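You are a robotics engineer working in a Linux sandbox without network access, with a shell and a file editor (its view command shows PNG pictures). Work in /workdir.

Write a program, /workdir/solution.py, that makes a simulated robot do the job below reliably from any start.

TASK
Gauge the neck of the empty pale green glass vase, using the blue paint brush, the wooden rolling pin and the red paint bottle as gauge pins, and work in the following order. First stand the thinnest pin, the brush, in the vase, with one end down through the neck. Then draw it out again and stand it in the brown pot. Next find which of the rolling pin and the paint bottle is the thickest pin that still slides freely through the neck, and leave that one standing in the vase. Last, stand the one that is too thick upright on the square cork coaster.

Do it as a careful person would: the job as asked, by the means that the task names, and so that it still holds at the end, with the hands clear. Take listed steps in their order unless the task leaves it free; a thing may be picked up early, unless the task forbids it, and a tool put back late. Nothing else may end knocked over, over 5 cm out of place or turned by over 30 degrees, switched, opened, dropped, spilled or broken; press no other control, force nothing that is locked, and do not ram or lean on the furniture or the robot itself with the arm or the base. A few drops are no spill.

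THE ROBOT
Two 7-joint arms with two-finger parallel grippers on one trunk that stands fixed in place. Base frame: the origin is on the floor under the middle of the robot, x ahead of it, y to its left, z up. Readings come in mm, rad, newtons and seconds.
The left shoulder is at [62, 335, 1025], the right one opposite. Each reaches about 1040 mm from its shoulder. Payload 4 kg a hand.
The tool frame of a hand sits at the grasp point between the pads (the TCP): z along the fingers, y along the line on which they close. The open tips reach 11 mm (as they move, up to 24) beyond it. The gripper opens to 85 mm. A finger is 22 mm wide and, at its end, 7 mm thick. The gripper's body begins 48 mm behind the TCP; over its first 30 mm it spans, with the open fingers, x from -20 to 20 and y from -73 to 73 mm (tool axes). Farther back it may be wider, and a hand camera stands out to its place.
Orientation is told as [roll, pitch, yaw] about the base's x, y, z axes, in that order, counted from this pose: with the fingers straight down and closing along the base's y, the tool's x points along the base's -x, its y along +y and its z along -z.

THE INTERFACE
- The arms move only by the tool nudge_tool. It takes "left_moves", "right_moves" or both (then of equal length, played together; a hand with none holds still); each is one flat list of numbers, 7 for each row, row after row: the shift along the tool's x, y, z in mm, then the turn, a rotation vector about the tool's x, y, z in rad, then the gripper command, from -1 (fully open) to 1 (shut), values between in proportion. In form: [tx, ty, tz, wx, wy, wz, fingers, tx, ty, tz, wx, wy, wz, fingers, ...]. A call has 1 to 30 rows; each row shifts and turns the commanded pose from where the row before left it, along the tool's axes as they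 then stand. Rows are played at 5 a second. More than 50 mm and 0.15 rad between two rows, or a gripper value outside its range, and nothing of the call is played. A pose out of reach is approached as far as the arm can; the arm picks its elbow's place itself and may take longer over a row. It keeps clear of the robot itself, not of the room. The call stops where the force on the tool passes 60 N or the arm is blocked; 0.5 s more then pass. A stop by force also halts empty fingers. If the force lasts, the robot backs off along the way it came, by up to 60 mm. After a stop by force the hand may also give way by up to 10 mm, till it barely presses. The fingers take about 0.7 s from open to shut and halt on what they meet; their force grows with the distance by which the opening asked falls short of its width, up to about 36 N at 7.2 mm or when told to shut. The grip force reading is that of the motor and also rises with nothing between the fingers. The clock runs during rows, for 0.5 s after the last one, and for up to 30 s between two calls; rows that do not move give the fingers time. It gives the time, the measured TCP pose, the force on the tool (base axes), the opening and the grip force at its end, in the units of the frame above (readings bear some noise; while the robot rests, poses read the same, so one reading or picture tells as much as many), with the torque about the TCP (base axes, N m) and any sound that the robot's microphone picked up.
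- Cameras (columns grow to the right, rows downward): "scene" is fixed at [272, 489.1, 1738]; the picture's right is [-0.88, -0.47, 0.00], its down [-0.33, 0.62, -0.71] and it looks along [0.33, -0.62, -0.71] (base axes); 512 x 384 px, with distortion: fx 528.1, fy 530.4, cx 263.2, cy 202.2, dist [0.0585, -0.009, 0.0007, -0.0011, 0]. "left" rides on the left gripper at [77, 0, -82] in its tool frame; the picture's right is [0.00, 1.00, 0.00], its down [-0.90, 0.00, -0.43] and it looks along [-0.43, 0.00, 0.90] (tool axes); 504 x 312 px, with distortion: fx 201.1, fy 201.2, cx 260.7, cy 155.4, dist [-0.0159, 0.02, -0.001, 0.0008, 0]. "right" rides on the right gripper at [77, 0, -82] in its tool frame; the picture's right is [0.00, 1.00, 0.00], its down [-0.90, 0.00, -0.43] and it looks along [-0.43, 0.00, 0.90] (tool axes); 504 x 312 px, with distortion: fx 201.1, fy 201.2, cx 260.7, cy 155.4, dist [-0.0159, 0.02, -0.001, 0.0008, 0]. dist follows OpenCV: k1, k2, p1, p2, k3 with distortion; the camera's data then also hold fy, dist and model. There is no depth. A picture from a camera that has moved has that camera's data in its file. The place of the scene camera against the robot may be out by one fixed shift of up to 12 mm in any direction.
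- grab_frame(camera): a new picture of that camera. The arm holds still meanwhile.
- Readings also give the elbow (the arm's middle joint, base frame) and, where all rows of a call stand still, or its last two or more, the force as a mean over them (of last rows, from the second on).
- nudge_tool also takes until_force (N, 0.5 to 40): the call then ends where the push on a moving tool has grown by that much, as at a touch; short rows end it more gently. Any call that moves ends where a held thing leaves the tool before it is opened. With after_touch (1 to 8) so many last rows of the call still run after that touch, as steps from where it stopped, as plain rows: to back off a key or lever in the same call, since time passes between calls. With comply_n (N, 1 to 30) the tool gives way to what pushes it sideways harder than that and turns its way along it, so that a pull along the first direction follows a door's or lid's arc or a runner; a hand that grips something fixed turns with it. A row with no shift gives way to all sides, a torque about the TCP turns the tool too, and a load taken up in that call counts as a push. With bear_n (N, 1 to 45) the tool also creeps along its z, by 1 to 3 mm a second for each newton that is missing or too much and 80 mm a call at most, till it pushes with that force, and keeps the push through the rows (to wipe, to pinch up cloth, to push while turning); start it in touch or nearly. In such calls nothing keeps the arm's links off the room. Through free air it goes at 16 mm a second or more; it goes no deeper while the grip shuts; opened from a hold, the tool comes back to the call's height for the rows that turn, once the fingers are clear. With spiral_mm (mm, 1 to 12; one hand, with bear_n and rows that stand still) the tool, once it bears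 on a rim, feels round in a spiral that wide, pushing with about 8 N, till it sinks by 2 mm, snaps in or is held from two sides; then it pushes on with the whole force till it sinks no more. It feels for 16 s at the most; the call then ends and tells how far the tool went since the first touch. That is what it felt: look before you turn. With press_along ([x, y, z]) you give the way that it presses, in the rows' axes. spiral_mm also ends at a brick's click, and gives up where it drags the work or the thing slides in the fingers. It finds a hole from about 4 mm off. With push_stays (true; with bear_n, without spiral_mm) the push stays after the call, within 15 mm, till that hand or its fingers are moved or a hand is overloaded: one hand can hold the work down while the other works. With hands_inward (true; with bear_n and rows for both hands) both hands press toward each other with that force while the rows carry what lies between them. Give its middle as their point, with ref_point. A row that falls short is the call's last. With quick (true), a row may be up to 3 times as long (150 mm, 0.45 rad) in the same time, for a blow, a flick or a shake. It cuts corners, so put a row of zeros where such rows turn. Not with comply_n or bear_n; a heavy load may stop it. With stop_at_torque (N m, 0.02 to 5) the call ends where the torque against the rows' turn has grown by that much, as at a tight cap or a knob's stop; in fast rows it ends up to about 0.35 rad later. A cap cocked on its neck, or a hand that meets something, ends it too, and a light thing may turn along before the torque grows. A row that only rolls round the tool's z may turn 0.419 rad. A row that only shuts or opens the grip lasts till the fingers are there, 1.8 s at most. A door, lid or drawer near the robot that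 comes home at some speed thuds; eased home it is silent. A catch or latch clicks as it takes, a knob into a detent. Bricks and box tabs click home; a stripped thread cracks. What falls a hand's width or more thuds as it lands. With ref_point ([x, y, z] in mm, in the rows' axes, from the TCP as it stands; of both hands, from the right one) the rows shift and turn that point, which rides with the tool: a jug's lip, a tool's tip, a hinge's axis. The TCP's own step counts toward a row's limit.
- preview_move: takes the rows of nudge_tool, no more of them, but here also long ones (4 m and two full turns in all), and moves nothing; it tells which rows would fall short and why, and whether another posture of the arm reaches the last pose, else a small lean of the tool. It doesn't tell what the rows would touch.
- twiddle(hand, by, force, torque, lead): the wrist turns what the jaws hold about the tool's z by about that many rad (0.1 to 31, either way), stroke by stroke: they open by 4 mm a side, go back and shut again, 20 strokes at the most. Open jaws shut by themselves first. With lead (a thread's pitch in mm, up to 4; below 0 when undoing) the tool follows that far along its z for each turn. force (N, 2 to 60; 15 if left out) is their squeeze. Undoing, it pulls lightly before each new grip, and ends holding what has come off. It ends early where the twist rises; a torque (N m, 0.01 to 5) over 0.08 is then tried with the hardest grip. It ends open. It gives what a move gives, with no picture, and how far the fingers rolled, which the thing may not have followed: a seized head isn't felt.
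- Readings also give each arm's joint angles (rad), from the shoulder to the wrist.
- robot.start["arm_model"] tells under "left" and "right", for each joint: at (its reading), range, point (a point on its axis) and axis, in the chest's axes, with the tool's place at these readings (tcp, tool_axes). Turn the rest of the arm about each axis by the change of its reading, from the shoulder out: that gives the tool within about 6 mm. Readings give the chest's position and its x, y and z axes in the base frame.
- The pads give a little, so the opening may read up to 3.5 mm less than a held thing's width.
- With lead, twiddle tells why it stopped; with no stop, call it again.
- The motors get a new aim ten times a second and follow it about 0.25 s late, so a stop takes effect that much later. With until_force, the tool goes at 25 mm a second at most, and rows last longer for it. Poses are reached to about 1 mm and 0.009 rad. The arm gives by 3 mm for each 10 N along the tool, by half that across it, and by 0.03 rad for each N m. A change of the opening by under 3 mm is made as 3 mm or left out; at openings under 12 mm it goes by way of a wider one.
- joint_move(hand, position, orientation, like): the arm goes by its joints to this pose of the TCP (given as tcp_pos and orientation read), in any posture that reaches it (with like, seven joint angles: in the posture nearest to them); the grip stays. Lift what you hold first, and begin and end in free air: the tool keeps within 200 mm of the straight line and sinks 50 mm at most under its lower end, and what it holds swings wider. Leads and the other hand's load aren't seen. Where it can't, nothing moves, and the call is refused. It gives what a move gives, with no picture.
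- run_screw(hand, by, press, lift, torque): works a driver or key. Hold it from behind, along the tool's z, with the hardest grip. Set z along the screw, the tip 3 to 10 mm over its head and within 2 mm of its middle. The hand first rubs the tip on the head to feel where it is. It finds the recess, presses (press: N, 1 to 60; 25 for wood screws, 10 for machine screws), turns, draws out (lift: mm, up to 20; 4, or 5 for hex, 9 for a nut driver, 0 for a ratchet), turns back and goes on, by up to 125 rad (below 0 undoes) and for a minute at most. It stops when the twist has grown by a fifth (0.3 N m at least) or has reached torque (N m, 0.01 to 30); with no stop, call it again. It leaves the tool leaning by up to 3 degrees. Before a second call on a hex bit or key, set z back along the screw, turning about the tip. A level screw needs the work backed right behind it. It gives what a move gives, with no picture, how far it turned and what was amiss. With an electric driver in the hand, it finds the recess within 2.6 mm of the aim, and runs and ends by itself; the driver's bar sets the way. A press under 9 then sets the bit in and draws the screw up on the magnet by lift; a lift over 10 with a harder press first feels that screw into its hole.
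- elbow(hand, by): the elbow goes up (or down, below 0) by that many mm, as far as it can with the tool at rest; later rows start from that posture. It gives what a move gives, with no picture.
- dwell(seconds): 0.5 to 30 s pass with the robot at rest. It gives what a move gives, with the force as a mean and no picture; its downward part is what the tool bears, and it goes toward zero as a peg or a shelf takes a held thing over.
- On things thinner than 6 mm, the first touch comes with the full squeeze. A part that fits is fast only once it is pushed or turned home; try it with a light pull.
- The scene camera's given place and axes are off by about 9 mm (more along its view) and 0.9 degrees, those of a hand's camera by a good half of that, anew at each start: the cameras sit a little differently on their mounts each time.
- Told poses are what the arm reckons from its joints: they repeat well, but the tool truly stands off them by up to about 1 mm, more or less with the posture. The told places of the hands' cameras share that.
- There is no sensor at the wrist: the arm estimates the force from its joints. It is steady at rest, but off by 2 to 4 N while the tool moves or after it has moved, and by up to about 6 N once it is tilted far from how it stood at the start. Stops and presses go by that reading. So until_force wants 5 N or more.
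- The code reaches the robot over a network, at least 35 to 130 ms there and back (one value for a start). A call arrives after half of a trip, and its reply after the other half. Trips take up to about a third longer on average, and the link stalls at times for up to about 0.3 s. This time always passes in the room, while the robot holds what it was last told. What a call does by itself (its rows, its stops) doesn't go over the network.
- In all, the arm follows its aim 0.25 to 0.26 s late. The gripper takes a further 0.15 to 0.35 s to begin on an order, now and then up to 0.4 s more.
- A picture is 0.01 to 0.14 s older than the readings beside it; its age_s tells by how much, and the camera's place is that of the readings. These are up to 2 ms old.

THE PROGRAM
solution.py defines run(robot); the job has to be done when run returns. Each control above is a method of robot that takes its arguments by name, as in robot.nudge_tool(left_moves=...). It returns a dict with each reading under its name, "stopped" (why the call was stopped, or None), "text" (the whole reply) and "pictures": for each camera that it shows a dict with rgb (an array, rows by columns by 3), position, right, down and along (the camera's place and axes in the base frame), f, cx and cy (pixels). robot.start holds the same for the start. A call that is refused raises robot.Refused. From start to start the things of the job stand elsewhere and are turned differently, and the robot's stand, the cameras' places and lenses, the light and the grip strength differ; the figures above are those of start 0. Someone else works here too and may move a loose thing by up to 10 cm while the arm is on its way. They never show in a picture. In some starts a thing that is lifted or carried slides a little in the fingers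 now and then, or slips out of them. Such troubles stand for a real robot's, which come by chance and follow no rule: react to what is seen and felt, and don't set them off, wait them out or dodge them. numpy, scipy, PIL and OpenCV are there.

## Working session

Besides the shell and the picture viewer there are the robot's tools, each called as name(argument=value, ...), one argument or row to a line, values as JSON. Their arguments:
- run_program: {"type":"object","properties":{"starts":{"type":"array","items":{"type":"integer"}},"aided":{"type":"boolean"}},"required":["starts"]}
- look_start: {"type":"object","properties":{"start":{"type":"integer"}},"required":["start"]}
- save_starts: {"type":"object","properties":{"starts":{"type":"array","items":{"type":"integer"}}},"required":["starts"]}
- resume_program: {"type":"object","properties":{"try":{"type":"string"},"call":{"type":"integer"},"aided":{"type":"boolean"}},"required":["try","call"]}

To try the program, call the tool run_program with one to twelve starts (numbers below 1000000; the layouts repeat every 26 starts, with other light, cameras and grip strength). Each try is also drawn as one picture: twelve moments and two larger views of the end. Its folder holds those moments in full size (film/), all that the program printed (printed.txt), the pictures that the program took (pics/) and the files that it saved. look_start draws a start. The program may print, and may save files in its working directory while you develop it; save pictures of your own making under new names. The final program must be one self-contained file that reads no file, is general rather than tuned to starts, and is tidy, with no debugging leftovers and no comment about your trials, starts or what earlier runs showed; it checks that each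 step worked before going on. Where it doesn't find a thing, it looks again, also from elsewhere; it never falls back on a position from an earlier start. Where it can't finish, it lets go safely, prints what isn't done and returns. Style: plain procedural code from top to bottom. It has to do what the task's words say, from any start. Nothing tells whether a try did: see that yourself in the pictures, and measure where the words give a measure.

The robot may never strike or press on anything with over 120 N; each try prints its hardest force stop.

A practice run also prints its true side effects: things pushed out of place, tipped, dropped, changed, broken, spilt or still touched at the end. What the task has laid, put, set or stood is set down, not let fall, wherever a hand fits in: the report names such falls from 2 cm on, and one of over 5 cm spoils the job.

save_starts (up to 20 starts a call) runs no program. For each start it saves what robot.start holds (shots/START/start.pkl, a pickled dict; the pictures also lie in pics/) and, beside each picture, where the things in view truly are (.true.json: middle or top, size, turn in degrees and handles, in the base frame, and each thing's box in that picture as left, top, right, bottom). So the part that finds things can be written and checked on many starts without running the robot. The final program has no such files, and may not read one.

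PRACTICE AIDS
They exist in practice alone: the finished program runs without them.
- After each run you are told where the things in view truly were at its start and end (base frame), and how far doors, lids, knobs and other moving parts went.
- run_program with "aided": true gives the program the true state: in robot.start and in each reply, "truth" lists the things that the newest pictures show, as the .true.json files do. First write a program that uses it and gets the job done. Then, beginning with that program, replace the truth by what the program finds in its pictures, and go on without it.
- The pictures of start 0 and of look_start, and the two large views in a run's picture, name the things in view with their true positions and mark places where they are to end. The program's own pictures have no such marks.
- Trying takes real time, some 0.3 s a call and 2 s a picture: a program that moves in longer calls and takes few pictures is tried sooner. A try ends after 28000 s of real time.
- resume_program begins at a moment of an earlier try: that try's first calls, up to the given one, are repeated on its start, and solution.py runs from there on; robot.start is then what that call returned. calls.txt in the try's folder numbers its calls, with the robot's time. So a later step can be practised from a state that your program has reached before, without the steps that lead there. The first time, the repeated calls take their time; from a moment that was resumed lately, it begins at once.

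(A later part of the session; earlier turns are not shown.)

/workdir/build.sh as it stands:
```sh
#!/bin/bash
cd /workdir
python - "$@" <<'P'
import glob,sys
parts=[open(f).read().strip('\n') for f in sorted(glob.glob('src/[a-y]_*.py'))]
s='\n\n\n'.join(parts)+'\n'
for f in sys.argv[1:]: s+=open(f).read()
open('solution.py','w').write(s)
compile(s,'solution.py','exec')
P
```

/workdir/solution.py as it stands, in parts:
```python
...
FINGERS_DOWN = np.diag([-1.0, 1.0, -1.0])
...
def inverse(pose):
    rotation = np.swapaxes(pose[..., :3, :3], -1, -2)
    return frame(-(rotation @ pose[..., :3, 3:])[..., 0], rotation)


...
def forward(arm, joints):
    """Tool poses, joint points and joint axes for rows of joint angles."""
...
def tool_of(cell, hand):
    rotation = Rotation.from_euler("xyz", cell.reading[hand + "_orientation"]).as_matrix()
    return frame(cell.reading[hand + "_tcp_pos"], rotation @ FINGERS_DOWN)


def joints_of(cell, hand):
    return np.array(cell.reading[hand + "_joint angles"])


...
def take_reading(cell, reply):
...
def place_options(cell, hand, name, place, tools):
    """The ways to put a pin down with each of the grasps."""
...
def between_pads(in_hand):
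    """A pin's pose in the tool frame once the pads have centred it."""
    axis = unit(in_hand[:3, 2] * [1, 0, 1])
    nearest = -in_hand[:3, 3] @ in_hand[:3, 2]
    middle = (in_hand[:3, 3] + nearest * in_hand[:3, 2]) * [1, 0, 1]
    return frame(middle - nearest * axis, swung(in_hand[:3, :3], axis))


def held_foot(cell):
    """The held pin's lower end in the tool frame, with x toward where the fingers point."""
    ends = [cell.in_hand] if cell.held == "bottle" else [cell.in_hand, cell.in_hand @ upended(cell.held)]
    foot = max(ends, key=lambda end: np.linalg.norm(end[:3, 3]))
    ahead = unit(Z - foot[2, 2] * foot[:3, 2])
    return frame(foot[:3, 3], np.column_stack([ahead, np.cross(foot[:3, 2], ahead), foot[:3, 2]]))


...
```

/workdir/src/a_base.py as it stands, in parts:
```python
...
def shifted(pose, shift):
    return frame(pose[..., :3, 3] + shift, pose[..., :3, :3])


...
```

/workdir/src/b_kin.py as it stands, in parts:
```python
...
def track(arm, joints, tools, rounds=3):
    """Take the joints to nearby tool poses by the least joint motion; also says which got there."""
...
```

```bash
cd /workdir; cat > dev/exp_ref.py <<'E'

import pickle
np.set_printoptions(precision=2, suppress=True, linewidth=200)
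def run(robot):
    L=pickle.load(open('/workdir/runs/009_start2/looks.pkl','rb'))[6]
    cell=SimpleNamespace(**L['state'],robot=robot)
    cell.things=L['after']
    tool=tool_of(cell,'right')
    cell.held,cell.holder,cell.in_hand='brush','right',between_pads(inverse(tool)@cell.things['brush'])
    cell.asked['right']=0
    take_reading(cell,robot.start)
    hand='right';arm=cell.arms[hand]
    options=place_options(cell,hand,'brush','vase',inverse(held_foot(cell))[None])
    costs=options.costs+0.25*np.linalg.norm(options.chains[:,0]-joints_of(cell,hand),axis=1)
    q0=joints_of(cell,hand)
    def jm(joints,like=True):
        tool=forward(arm,joints[None])[0][0]
        o=Rotation.from_matrix(tool[:3,:3]@FINGERS_DOWN).as_euler('xyz').tolist()
        kw=dict(like=joints.tolist()) if like else {}
        try:
            r=robot.joint_move(hand=hand,position=tool[:3,3].tolist(),orientation=o,**kw)
            cell.reading=r
            print('  ok',joints,tool[:3,3],np.array(o),'->',joints_of(cell,hand));return True
        except robot.Refused as e:
            print('  REFUSED',joints,tool[:3,3],np.array(o),e);return False
    print('start',q0,tool_of(cell,hand)[:3,3],joints_of(cell,'left'),tool_of(cell,'left')[:3,3])
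    for b in np.argsort(costs)[[0,8,20]]:
        goal=options.chains[b,0]
        print('goal',goal,costs[b])
        for f in (1,0.75,0.5,0.25):
            if jm(q0+(goal-q0)*f):
                if f<1: jm(goal)
                jm(q0);break
E
cp solution.py dev/solution_009.py; ./build.sh dev/exp_ref.py
```

```text
(no output)
```

resume_program(
  try="009_start2",
  call=84,
  aided=true,
)

```text
start 2: the program ran to its end; ended at 169 s after 12 calls; force stops 0; side effects: brush is still touched; picture: runs/010_start2/film.png
truly, at the start (base frame, mm): paint brush middle [650.0, 9.0, 934.0], turned -148.0 degrees; daisy vase top [639.0, 166.0, 935.0], turned -55.0 degrees; pinch pot top [476.0, 12.0, 935.0], turned -177.0 degrees; rolling pin middle [862.0, 38.0, 947.0], turned 144.0 degrees; paint bottle middle [764.0, -187.0, 1016.0], turned 177.0 degrees; cork coaster middle [718.0, -68.0, 932.0], turned 34.0 degrees; glazed pot middle [476.0, 12.0, 965.0], turned -177.0 degrees; daisy vase middle [639.0, 166.0, 998.0], turned -55.0 degrees
truly, at the end (base frame, mm): paint brush middle [694.0, 3.0, 1234.0], turned 154.0 degrees; daisy vase top [639.0, 166.0, 935.0], turned -55.0 degrees; pinch pot top [476.0, 12.0, 935.0], turned -177.0 degrees; rolling pin middle [862.0, 38.0, 947.0], turned 144.0 degrees; paint bottle middle [764.0, -187.0, 1016.0], turned 177.0 degrees; cork coaster middle [718.0, -68.0, 932.0], turned 34.0 degrees; daisy vase middle [639.0, 166.0, 998.0], turned -55.0 degrees; glazed pot middle [476.0, 12.0, 965.0], turned -177.0 degrees
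start [ 0.99  0.7   0.11  1.09  1.6   1.34 -1.82] [ 682.7    7.1 1289. ] [-0.45 -0.39  0.78  2.32 -1.13  1.47  1.17] [ 330.6  372.5 1229.6]
goal [ 1.09  0.75  0.    1.35  2.05  1.31 -2.22] 0.5833932642715848
  REFUSED [ 1.09  0.75  0.    1.35  2.05  1.31 -2.22] [ 614.56  166.   1257.45] [-3.14  1.31  0.  ] it found no way there; nothing moved
  ok [ 1.07  0.74  0.03  1.28  1.94  1.32 -2.12] [ 638.54  123.1  1269.15] [-3.12  1.35 -0.1 ] -> [ 1.07  0.74  0.03  1.28  1.94  1.32 -2.13]
  ok [ 1.09  0.75  0.    1.35  2.05  1.31 -2.22] [ 614.56  166.   1257.45] [-3.14  1.31  0.  ] -> [ 1.09  0.74 -0.    1.35  2.05  1.31 -2.22]
  ok [ 0.99  0.7   0.11  1.09  1.6   1.34 -1.82] [ 682.66    7.08 1288.98] [-3.03  1.52 -0.32] -> [ 1.    0.71  0.12  1.09  1.59  1.34 -1.81]
goal [ 0.79  0.83 -0.59  1.33  2.34  1.56 -2.04] 1.074844104220158
  REFUSED [ 0.79  0.83 -0.59  1.33  2.34  1.56 -2.04] [ 614.56  166.   1257.45] [-3.14  1.31  0.  ] it found no way there; nothing moved
  ok [ 0.84  0.8  -0.42  1.27  2.16  1.51 -1.98] [ 642.19  126.86 1253.6 ] [ 2.93  1.36 -0.34] -> [ 0.85  0.79 -0.38  1.27  2.14  1.49 -1.99]
  ok [ 0.79  0.83 -0.59  1.33  2.34  1.56 -2.04] [ 614.56  166.   1257.45] [-3.14  1.31  0.  ] -> [ 0.8   0.82 -0.56  1.33  2.32  1.55 -2.05]
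  ok [ 0.99  0.7   0.11  1.09  1.6   1.34 -1.82] [ 682.66    7.08 1288.98] [-3.03  1.52 -0.32] -> [ 1.    0.7   0.12  1.1   1.59  1.33 -1.82]
goal [ 0.52  0.7  -0.69  1.66  2.61  1.31 -2.3 ] 1.4835279843641396
  REFUSED [ 0.52  0.7  -0.69  1.66  2.61  1.31 -2.3 ] [ 616.09  157.35 1257.45] [-3.14  1.31  0.35] it found no way there; nothing moved
  ok [ 0.64  0.7  -0.49  1.52  2.36  1.32 -2.18] [ 665.65  109.17 1250.38] [ 2.94  1.36 -0.1 ] -> [ 0.64  0.69 -0.48  1.52  2.36  1.31 -2.19]
  ok [ 0.52  0.7  -0.69  1.66  2.61  1.31 -2.3 ] [ 616.09  157.35 1257.45] [-3.14  1.31  0.35] -> [ 0.52  0.69 -0.69  1.66  2.61  1.32 -2.31]
  ok [ 0.99  0.7   0.11  1.09  1.6   1.34 -1.82] [ 682.66    7.08 1288.98] [-3.03  1.52 -0.32] -> [ 1.    0.7   0.13  1.1   1.59  1.33 -1.82]
```

```bash
cd /workdir; python - <<'E'
s=open('dev/exp_ref.py').read()
i=s.index("    for b in np.argsort")
s=s[:i]+'''    goal=options.chains[np.argmin(costs),0]
    for f in (0.98,0.95,0.9,0.85,0.8):
        print('frac',f)
        if jm(q0+(goal-q0)*f): jm(q0);break
    T=forward(arm,goal[None])[0]
    for dz in (5,10,20,30,50):
        print('dz',dz)
        g,_=track(arm,goal[None],shifted(T,dz*Z))
        if jm(g[0]): jm(q0);break
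    for d in ([0,60,0],[-80,0,0],[80,0,0],[0,-100,-40]):
        print('d',d)
        g,_=track(arm,goal[None],shifted(T,np.array(d)),6)
        if jm(g[0]): jm(q0)
'''
open('dev/exp_ref.py','w').write(s)
E
./build.sh dev/exp_ref.py
```

```text
(no output)
```

resume_program(
  try="009_start2",
  call=84,
  aided=true,
)

```text
start 2: the program ran to its end; ended at 158 s after 15 calls; force stops 0; side effects: brush is still touched; picture: runs/011_start2/film.png
truly, at the start (base frame, mm): paint brush middle [650.0, 9.0, 934.0], turned -148.0 degrees; daisy vase top [639.0, 166.0, 935.0], turned -55.0 degrees; pinch pot top [476.0, 12.0, 935.0], turned -177.0 degrees; rolling pin middle [862.0, 38.0, 947.0], turned 144.0 degrees; paint bottle middle [764.0, -187.0, 1016.0], turned 177.0 degrees; cork coaster middle [718.0, -68.0, 932.0], turned 34.0 degrees; glazed pot middle [476.0, 12.0, 965.0], turned -177.0 degrees; daisy vase middle [639.0, 166.0, 998.0], turned -55.0 degrees
truly, at the end (base frame, mm): paint brush middle [694.0, 2.0, 1234.0], turned 154.0 degrees; daisy vase top [639.0, 166.0, 935.0], turned -55.0 degrees; pinch pot top [476.0, 12.0, 935.0], turned -177.0 degrees; rolling pin middle [862.0, 38.0, 947.0], turned 144.0 degrees; paint bottle middle [764.0, -187.0, 1016.0], turned 177.0 degrees; cork coaster middle [718.0, -68.0, 932.0], turned 34.0 degrees; daisy vase middle [639.0, 166.0, 998.0], turned -55.0 degrees; glazed pot middle [476.0, 12.0, 965.0], turned -177.0 degrees
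start [ 0.99  0.7   0.11  1.09  1.6   1.34 -1.82] [ 682.7    7.1 1289. ] [-0.45 -0.39  0.78  2.32 -1.13  1.47  1.17] [ 330.6  372.5 1229.6]
frac 0.98
  REFUSED [ 1.09  0.75  0.    1.34  2.04  1.31 -2.21] [ 616.68  162.54 1258.49] [-3.14  1.31 -0.01] it found no way there; nothing moved
frac 0.95
  REFUSED [ 1.09  0.74  0.01  1.33  2.03  1.31 -2.2 ] [ 619.79  157.35 1260.02] [-3.14  1.32 -0.02] it found no way there; nothing moved
frac 0.9
  REFUSED [ 1.08  0.74  0.01  1.32  2.    1.31 -2.18] [ 624.8   148.73 1262.48] [-3.13  1.32 -0.04] it found no way there; nothing moved
frac 0.85
  ok [ 1.08  0.74  0.02  1.31  1.98  1.32 -2.16] [ 629.59  140.15 1264.82] [-3.13  1.33 -0.06] -> [ 1.08  0.74  0.02  1.3   1.98  1.32 -2.16]
  ok [ 0.99  0.7   0.11  1.09  1.6   1.34 -1.82] [ 682.66    7.08 1288.98] [-3.03  1.52 -0.32] -> [ 0.99  0.7   0.12  1.1   1.59  1.33 -1.81]
dz 5
  REFUSED [ 1.09  0.74 -0.    1.34  2.05  1.31 -2.21] [ 614.56  166.   1262.45] [-3.14  1.31  0.  ] it found no way there; nothing moved
dz 10
  REFUSED [ 1.09  0.73 -0.    1.33  2.04  1.3  -2.2 ] [ 614.56  166.   1267.45] [-3.14  1.31  0.  ] it found no way there; nothing moved
dz 20
  REFUSED [ 1.09  0.72 -0.    1.32  2.04  1.29 -2.17] [ 614.56  166.   1277.45] [-3.14  1.31  0.  ] it found no way there; nothing moved
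dz 30
  REFUSED [ 1.09  0.71 -0.    1.31  2.03  1.28 -2.15] [ 614.56  166.   1287.45] [-3.14  1.31  0.  ] it found no way there; nothing moved
dz 50
  ok [ 1.09  0.69 -0.01  1.28  2.02  1.26 -2.1 ] [ 614.56  166.   1307.45] [-3.14  1.31  0.  ] -> [ 1.09  0.69  0.    1.28  2.02  1.26 -2.1 ]
  ok [ 0.99  0.7   0.11  1.09  1.6   1.34 -1.82] [ 682.66    7.08 1288.98] [-3.03  1.52 -0.32] -> [ 1.    0.7   0.13  1.1   1.59  1.34 -1.82]
d [0, 60, 0]
  REFUSED [ 1.13  0.87 -0.01  1.09  2.    1.29 -2.08] [ 614.56  226.   1257.45] [-3.14  1.31  0.  ] it found no way there; nothing moved
d [-80, 0, 0]
  REFUSED [ 1.21  0.68 -0.03  1.48  1.99  1.46 -2.22] [ 534.56  166.   1257.45] [-3.14  1.31  0.  ] it found no way there; nothing moved
d [80, 0, 0]
  REFUSED [ 0.99  0.84  0.02  1.16  2.08  1.16 -2.19] [ 694.56  166.   1257.45] [-3.14  1.31  0.  ] it found no way there; nothing moved
d [0, -100, -40]
  REFUSED [ 1.02  0.64  0.03  1.73  2.16  1.37 -2.51] [ 614.56   66.   1217.45] [-3.14  1.31  0.  ] it found no way there; nothing moved
```

```bash
cd /workdir; grep -v 'EXTRA\|TEXT' runs/009_start4/trace.txt | grep -B24 -A12 -m1 'slipped' | cut -c1-260
```

```text
> plan_pick ['brush', 'vase'] # 43
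  plan right c1.1 h176 dip15 dn e0 r0
> watch ['left'] # 43
  #44 t82 joint l n0 ufNone [ 531.4  142.1 1129.1] F [ 0.   0.4 -0.5] w 85.3 0.0 q [-0.1  0.1 -0.   1.9 -1.   0.9  2.3] 
< watch True
  #45 t84 joint r n0 ufNone [ 529.7 -206.6 1147.1] F [ 0.2  0.9 -1.4] w 85.3 0.1 q [-0.1  0.2  0.   1.5 -0.5  1.2  1. ] 
  #46 t86 joint r n0 ufNone [ 610.6  -81.7 1030.2] F [ 0.  -0.3  0.5] w 85.3 0.0 q [ 0.4  0.6  0.   1.2 -0.1  1.2  0.6] 
LOOK 2 #49 1.9s pot [-1,1,1] s0.73 d0.2 | vas [0,1,1] s0.84 d0.3 | coa [0,1,1] s1.00 d0.3 | bot [-1,1,1] s0.71 d0.4 t0/0 | rol [-1,2,1] s0.87 d0.4 t90/10 | bru [-1,-1,1] s0.90 d0.4 t90/0
  #50 t88 nudge r n1 ufNone [ 610.8  -82.  1030.7] F [ 0.  -0.2  0.2] w 28.1 0.1 q [ 0.4  0.6  0.   1.2 -0.1  1.2  0.6] 
  #51 t89 nudge r n2 ufNone [ 610.8  -82.  1030.6] F [ 0.1 -0.5  0.3] w 28.1 0.2 q [ 0.4  0.6  0.   1.2 -0.1  1.2  0.6] 
  #52 t93 nudge r n15 uf9.0 [623.1 -66.6 964.5] F [ 1.2 -0.1  0.7] w 28.1 0.0 q [ 0.4  0.6  0.   1.3 -0.1  1.   0.6] 
> feel_down ['right', 16] # 52
  #53 t97 nudge r n21 uf5.0 [623.  -67.1 955.6] F [0.4 0.1 1. ] w 28.1 0.4 q [ 0.4  0.6  0.   1.3 -0.1  1.   0.6] stopped in row 19 (right hand): the force on the tool changed by as much as was asked; the commanded pose now lies on the row's li
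< feel_down True
  #54 t98 nudge r n1 ufNone [623.1 -67.3 956.9] F [0.4 0.3 0. ] w 28.1 0.0 q [ 0.4  0.6  0.   1.3 -0.1  1.   0.6] 
LOOK 3 #57 2.1s pot [-1,1,1] s0.71 d0.3 | vas [0,1,1] s0.86 d0.3 | coa [0,1,1] s0.97 d0.4 | bot UNSEEN [-4,-3,1] s0.40 d1.6 t0/0 | rol [-1,2,1] s0.87 d0.4 t90/10 | bru [-2,-1,1] s0.87 d0.4 t90/0
  #58 t100 nudge r n1 ufNone [623.1 -67.3 956.9] F [ 0.4  0.3 -0.1] w 7.5 22.2 q [ 0.4  0.6  0.   1.3 -0.1  1.   0.6] 
  #59 t101 nudge r n2 ufNone [623.1 -67.3 956.9] F [0.3 0.1 0. ] w 7.5 21.8 q [ 0.4  0.6  0.   1.3 -0.1  1.   0.6] 
  #60 t104 nudge r n15 uf13.0 [ 622.6  -66.6 1027.5] F [ 0.5  0.8 -1. ] w 7.5 22.0 q [ 0.4  0.6  0.   1.1 -0.1  1.2  0.5] 
> carry ['vase'] # 60
> watch ['left'] # 60
  #61 t108 joint l n0 ufNone [ 500.1  251.5 1172. ] F [-0.2 -0.1 -1.6] w 85.3 0.0 q [-0.5  0.1  0.1  2.2 -1.6  1.3  1.5] 
< watch True
  #62 t110 joint r n0 ufNone [ 649.2  -22.7 1226.1] F [-1.7  0.9  0.2] w 0.0 17.6 q [0.7 0.4 0.  1.1 0.5 1.1 0.8] stopped (right hand): the held thing left the tool; the commanded pose is now the measured one
!  carry the brush slipped out of the fingers
!  stand the brush slipped out of the fingers
> back_off ['left'] # 62
  #63 t111 nudge l n1 ufNone [ 500.   251.5 1172.1] F [ 0.6  1.3 -1.2] w 85.3 0.0 q [-0.5  0.1  0.1  2.2 -1.6  1.3  1.5] 
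  #64 t112 nudge l n2 ufNone [ 500.   251.5 1172.1] F [ 0.6  1.2 -1.3] w 85.3 0.0 q [-0.5  0.1  0.1  2.2 -1.6  1.3  1.5] 
> back_off ['right'] # 64
  #65 t114 nudge r n1 ufNone [ 650.4  -23.4 1222.4] F [ 0.   0.2 -1.5] w 23.9 0.1 q [0.7 0.4 0.  1.1 0.5 1.1 0.8] 
  #66 t115 nudge r n2 ufNone [ 650.4  -23.4 1222.4] F [ 0.1  0.3 -1.3] w 23.9 0.0 q [0.7 0.4 0.  1.1 0.5 1.1 0.8] 
  #67 t118 nudge r n16 uf9.0 [ 596.2  -23.8 1274.9] F [ 0.4  1.3 -2.7] w 23.9 0.0 q [0.8 0.3 0.  1.  0.6 1.2 0.8] 
  #68 t120 nudge r n1 ufNone [ 596.4  -23.8 1274.7] F [ 0.4  1.5 -2.6] w 85.3 0.0 q [0.8 0.3 0.  1.  0.6 1.2 0.8] 
  #69 t121 nudge r n2 ufNone [ 596.4  -23.8 1274.7] F [ 0.3  1.4 -2.9] w 85.3 0.2 q [0.8 0.3 0.  1.  0.6 1.2 0.8] 
> stand ['brush', 'vase'] # 69
LOOK 4 #72 1.8s pot [-1,2,1] s0.93 d0.2 | vas [0,1,1] s0.92 d0.2 | coa [0,2,1] s0.90 d0.4 | bot [-1,2,1] s0.76 d0.5 t0/0 | rol [-1,2,1] s0.96 d0.4 t90/10 | bru UNSEEN [-251,439,932] s0.13 d4.5 t90/90
```

View /workdir/runs/009_start4/film.png

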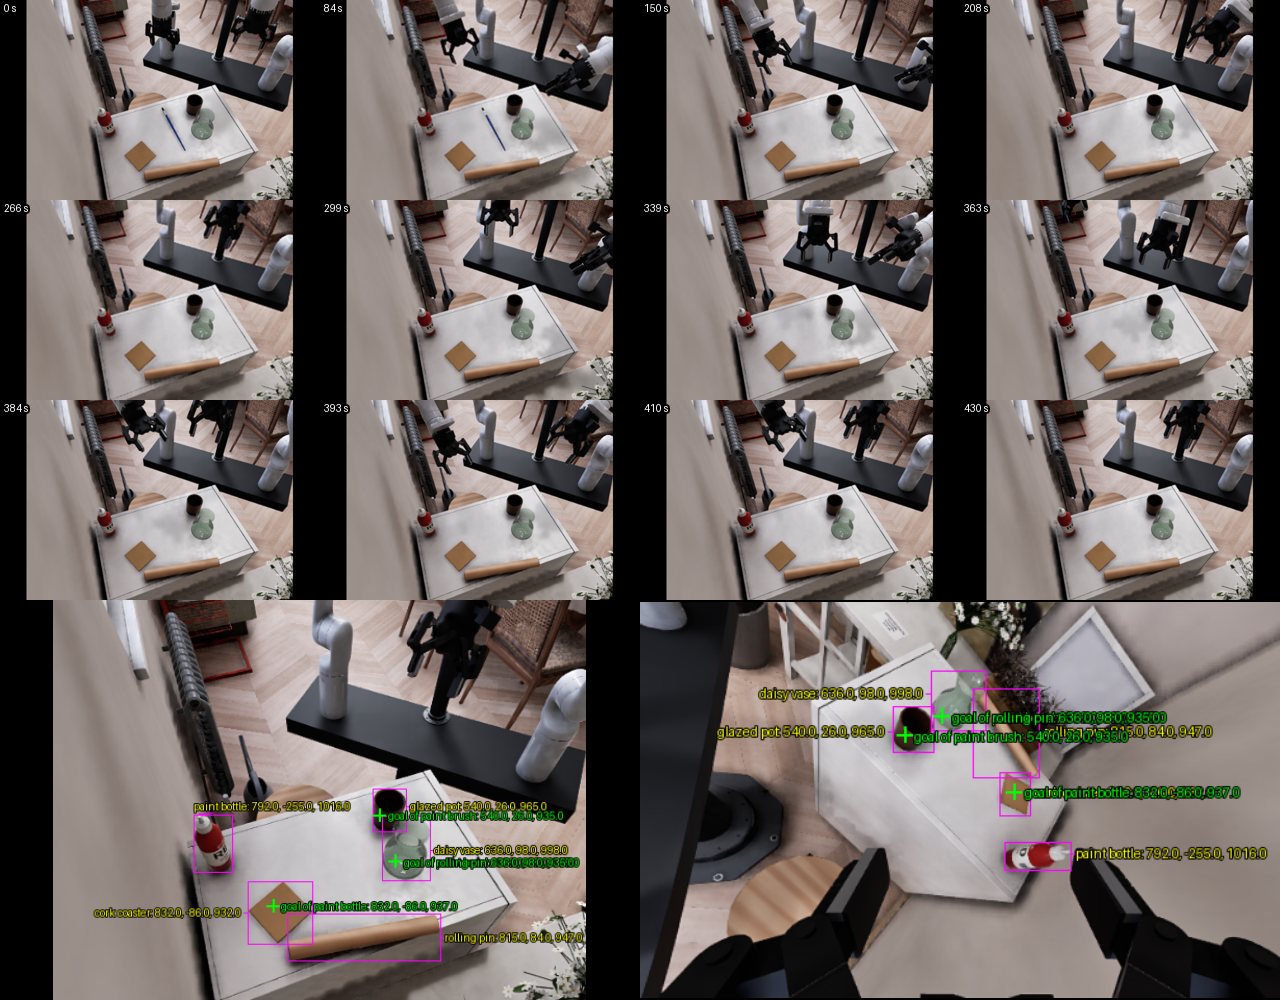

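```bash
cd /workdir; cat > dev/inhand.py <<'E'
exec(open('/workdir/dev/common.py').read())
for f in sorted(glob.glob(f'/workdir/runs/{sys.argv[1]}_start*/looks.pkl')):
    for i,L in enumerate(pickle.load(open(f,'rb'))):
        cell=SimpleNamespace(**L['state'])
        if not cell.held: continue
        n=cell.held;tool=tool_of(cell,cell.holder)
        a=cell.in_hand;b=inverse(tool)@L['after'][n]
        def desc(p):
            s=-p[:3,3]@p[:3,2];m=p[:3,3]+s*p[:3,2]
            return f"s{s:.0f} depth{m[2]/max(abs(p[0,2]),.3):.1f} ang{np.degrees(np.arctan2(p[2,2],p[0,2])):.0f}"
        print(f.split('/')[-2],i,n,desc(a),'->',desc(b),'F',cell.reading[cell.holder+'_finger_force'])
E
python dev/inhand.py 009; grep -h 'plan ' runs/009_start*/trace.txt | head -0
```

```text
009_start0 4 brush s176 depth22.7 ang-165 -> s176 depth21.3 ang-163 F 35.9
009_start0 5 brush s176 depth21.3 ang-163 -> s176 depth21.3 ang-163 F 36.0
009_start0 10 brush s175 depth14.3 ang-165 -> s175 depth13.1 ang-164 F 35.8
009_start0 15 bottle s98 depth0.6 ang-42 -> s98 depth1.4 ang-41 F 34.8
009_start0 16 bottle s98 depth1.4 ang-41 -> s98 depth0.2 ang-40 F 32.4
009_start0 21 rolling pin s53 depth12.8 ang150 -> s53 depth12.1 ang150 F 35.9
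009_start0 27 bottle s98 depth0.0 ang-0 -> s99 depth-0.0 ang-0 F 35.7
009_start1 4 brush s173 depth19.3 ang-180 -> s172 depth20.6 ang-179 F 25.9
009_start1 9 brush s174 depth13.5 ang180 -> s174 depth12.4 ang-180 F 26.0
009_start1 14 bottle s98 depth-1.2 ang-15 -> s97 depth-1.0 ang-16 F 25.6
009_start1 15 bottle s97 depth-1.0 ang-16 -> s98 depth-1.9 ang-17 F 24.3
009_start1 20 rolling pin s105 depth15.0 ang165 -> s103 depth14.7 ang164 F 26.1
009_start1 34 bottle s98 depth1.0 ang-15 -> s100 depth2.1 ang-17 F 25.9
009_start1 35 bottle s100 depth2.1 ang-17 -> s102 depth0.1 ang-17 F 25.8
009_start3 4 brush s54 depth24.2 ang165 -> s53 depth23.6 ang165 F 20.9
009_start3 9 brush s59 depth13.3 ang180 -> s58 depth13.1 ang-180 F 20.3
009_start3 14 bottle s98 depth-0.5 ang-15 -> s97 depth0.1 ang-15 F 21.7
009_start3 15 bottle s97 depth0.1 ang-15 -> s96 depth-0.6 ang-15 F 21.7
009_start3 22 rolling pin s100 depth16.6 ang30 -> s93 depth17.7 ang33 F 21.9
009_start3 23 rolling pin s93 depth17.7 ang33 -> s94 depth17.8 ang32 F 21.9
009_start3 31 bottle s98 depth0.2 ang0 -> s98 depth-0.2 ang-0 F 21.5
009_start3 32 bottle s98 depth-0.2 ang-0 -> s97 depth-0.8 ang-0 F 21.7
009_start5 4 brush s54 depth22.8 ang165 -> s53 depth23.6 ang165 F 19.3
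009_start5 9 brush s55 depth13.5 ang165 -> s54 depth13.8 ang165 F 18.8
009_start5 14 bottle s99 depth-0.9 ang-30 -> s98 depth-0.1 ang-30 F 19.3
009_start5 15 bottle s98 depth-0.1 ang-30 -> s98 depth-0.6 ang-31 F 19.3
009_start5 20 rolling pin s103 depth15.2 ang15 -> s104 depth15.3 ang15 F 19.9
009_start5 25 bottle s98 depth-0.2 ang0 -> s99 depth0.2 ang0 F 20.3
```

```bash
cd /workdir; for s in 0 1 2 3 5; do echo == $s; grep -v 'EXTRA\|TEXT' runs/009_start$s/trace.txt | grep 'LOOK\|^!  \(stand\|bottle_is\)\|plan [lr]' | grep -B2 -A1 'has moved\|shifted' | cut -c1-260; done
```

```text
== 0
== 1
  plan right c0.4 h98 dip15 up e0 r315
LOOK 23 #214 1.6s pot [-1,0,1] s0.79 d0.6 | vas [0,0,1] s0.91 d0.4 | coa [-1,0,1] s0.95 d0.5 | bot [-3,0,1] s0.72 d0.5 t0/0 | rol [1,4,3] s0.78 d1.9 t178/90 | bru [1,1,2] s0.74 d6.1 t41/78
!  stand the rolling pin has moved
LOOK 24 #221 1.5s pot [-1,0,1] s0.80 d0.6 | vas [0,0,1] s0.95 d0.4 | coa [-1,0,1] s0.96 d0.5 | bot [-3,1,1] s0.72 d0.5 t0/0 | rol [1,4,4] s0.77 d1.9 t178/90 | bru [1,1,3] s0.72 d6.1 t41/78
  plan right c0.4 h98 dip15 up e0 r315
LOOK 25 #226 1.6s pot [-1,0,1] s0.84 d0.6 | vas [-1,0,1] s0.97 d0.5 | coa [-1,0,1] s1.00 d0.4 | bot [-2,0,1] s0.65 d0.5 t0/0 | rol [-7,-7,2] s0.90 d2.7 t4/90 | bru [-49,-48,-91] s1.00 d3.5 t90/78
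!  stand the rolling pin has moved
LOOK 26 #233 2.4s pot [-1,0,1] s0.85 d0.6 | vas [-2,-1,1] s0.97 d0.5 | coa [-1,0,1] s1.00 d0.4 | bot [-2,0,1] s0.65 d0.5 t0/0 | rol [-7,-8,1] s0.90 d2.7 t4/90 | bru [-46,-47,-91] s1.00 d3.6 t90/78
  plan right c0.7 h98 dip30 up e0 r315
LOOK 27 #240 1.6s pot [-1,0,1] s0.84 d0.5 | vas [-1,1,1] s0.95 d0.3 | coa [-1,0,1] s0.95 d0.4 | bot [-2,0,1] s0.69 d0.5 t0/0 | rol [-2,0,1] s0.71 d0.5 t0/90 | bru [-2,0,1] s0.79 d1.9 t39/78
!  stand the rolling pin has moved
LOOK 28 #247 1.6s pot [-1,0,1] s0.86 d0.5 | vas [-1,0,1] s0.97 d0.3 | coa [-1,0,1] s0.95 d0.4 | bot [-2,0,1] s0.69 d0.5 t0/0 | rol [-1,-1,1] s0.71 d0.5 t0/90 | bru [-2,0,2] s0.77 d1.9 t39/78
== 2
LOOK 2 #48 1.9s pot [0,0,-3] s0.78 d0.3 | vas [0,1,-3] s0.87 d0.2 | coa [2,0,-3] s0.92 d0.3 | bot [2,0,-3] s0.85 d0.5 t0/0 | rol [1,1,-3] s0.99 d0.5 t90/9 | bru [-1,0,-3] s0.91 d0.4 t90/0
LOOK 3 #56 1.7s pot [-1,1,-3] s0.72 d0.4 | vas [0,1,-3] s0.95 d0.3 | coa [3,-1,-3] s0.87 d0.2 | bot [0,2,-3] s0.70 d1.0 t0/0 | rol [1,1,-3] s1.00 d0.5 t90/9 | bru [-2,-2,-2] s0.76 d0.5 t90/30
!  stand the brush has moved
LOOK 4 #64 2.3s pot [-1,0,-3] s0.72 d0.3 | vas [0,1,-3] s0.87 d0.2 | coa [2,0,-3] s0.91 d0.3 | bot [2,0,-3] s0.85 d0.4 t0/0 | rol [1,1,-3] s0.99 d0.5 t90/9 | bru [-2,-2,-2] s0.83 d0.4 t90/30
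== 3
  plan right c2.6 h178 dip30 dn e1 r12
LOOK 18 #169 1.6s pot [0,0,-1] s0.82 d0.4 | vas [1,-2,-1] s0.83 d0.3 | coa [-1,-3,-1] s0.57 d0.8 | bot [0,-3,-1] s0.86 d0.4 t0/0 | rol [0,-2,-1] s0.95 d0.4 t90/0 | bru [8,-2,11] s1.00 d5.3 t154/59
!  stand the brush has moved
LOOK 19 #176 1.6s pot [0,0,-1] s0.81 d0.4 | vas [1,-2,-1] s0.90 d0.4 | coa [-1,-2,-1] s0.57 d0.8 | bot [0,-3,-1] s0.88 d0.4 t0/0 | rol [0,-2,-1] s0.93 d0.4 t90/0 | bru [8,-2,11] s1.00 d8.0 t154/59
--
LOOK 21 #187 1.8s pot [0,0,-1] s0.81 d0.4 | vas [1,-1,-1] s0.85 d0.4 | coa UNSEEN [0,-3,-1] s0.23 d27.7 | bot [0,-3,-1] s0.84 d0.4 t0/0 | rol [0,0,-1] s0.90 d0.7 t90/0 | bru [9,-2,12] s1.00 d8.0 t153/59
LOOK 22 #198 1.7s pot [0,-1,-1] s0.87 d0.4 | vas [0,-1,-1] s0.96 d0.4 | coa [0,-3,-1] s0.89 d0.7 | bot [0,-2,-1] s0.82 d0.9 t0/0 | rol* [0,-1,1] s0.93 d0.4 t178/92 | bru [2,-3,-3] s0.94 d1.5 t143/59
!  stand the brush has moved
LOOK 23 #205 1.6s pot [0,-1,-1] s0.86 d0.4 | vas [0,-1,-1] s1.00 d0.4 | coa [0,-3,-1] s0.87 d0.7 | bot [0,-3,-1] s0.84 d0.8 t0/0 | rol* [1,0,0] s0.95 d0.4 t180/90 | bru [2,-4,-3] s0.94 d1.3 t143/59
--
  plan right c0.8 h98 dip-0 up e0 r0
LOOK 26 #228 1.6s pot UNSEEN [0,0,-1] s0.00 d30.0 | vas [1,-2,-1] s0.97 d0.6 | coa UNSEEN [-1,-3,-1] s0.12 d9.3 | bot [-1,-1,-1] s0.55 d0.7 t0/0 | rol [-12,13,-10] s0.93 d2.9 t19/90 | bru UNSEEN [2,-4,-4] s0.00 d9.6 t143/59
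!  stand the rolling pin has moved
LOOK 27 #235 1.6s pot UNSEEN ? s0.00 d30.0 | vas [0,-1,-1] s0.95 d0.6 | coa UNSEEN [0,-3,-1] s0.12 d9.8 | bot [-1,-1,-1] s0.57 d0.7 t0/0 | rol [-11,11,-9] s0.94 d2.9 t20/90 | bru UNSEEN ? s0.00 d9.6 t143/None
--
LOOK 30 #251 1.6s pot UNSEEN [0,-1,-1] s0.00 d30.0 | vas [1,-3,-1] s0.98 d0.5 | coa UNSEEN [0,-3,-1] s0.38 d2.1 | bot [0,-1,-1] s0.59 d0.5 t0/0 | rol [4,-7,-3] s0.91 d3.6 t6/90 | bru UNSEEN [2,-4,-4] s0.00 d9.6 t142/59
LOOK 31 #260 1.6s pot [0,-1,-1] s0.83 d0.5 | vas [0,-1,-1] s0.87 d0.3 | coa [0,-3,-1] s0.94 d0.7 | bot* [-1,-1,0] s0.73 d1.8 t0/0 | rol [1,-2,0] s0.68 d0.7 t1/90 | bru UNSEEN [3,-4,-3] s0.35 d9.5 t142/59
!  stand the rolling pin has moved
LOOK 32 #267 1.6s pot [0,0,-1] s0.82 d0.5 | vas [0,-1,-1] s0.85 d0.3 | coa [0,-3,-1] s0.94 d0.6 | bot* [-1,0,0] s0.70 d1.9 t0/0 | rol [1,-2,0] s0.71 d0.6 t1/90 | bru UNSEEN [2,-5,-3] s0.30 d9.5 t142/59
== 5
```

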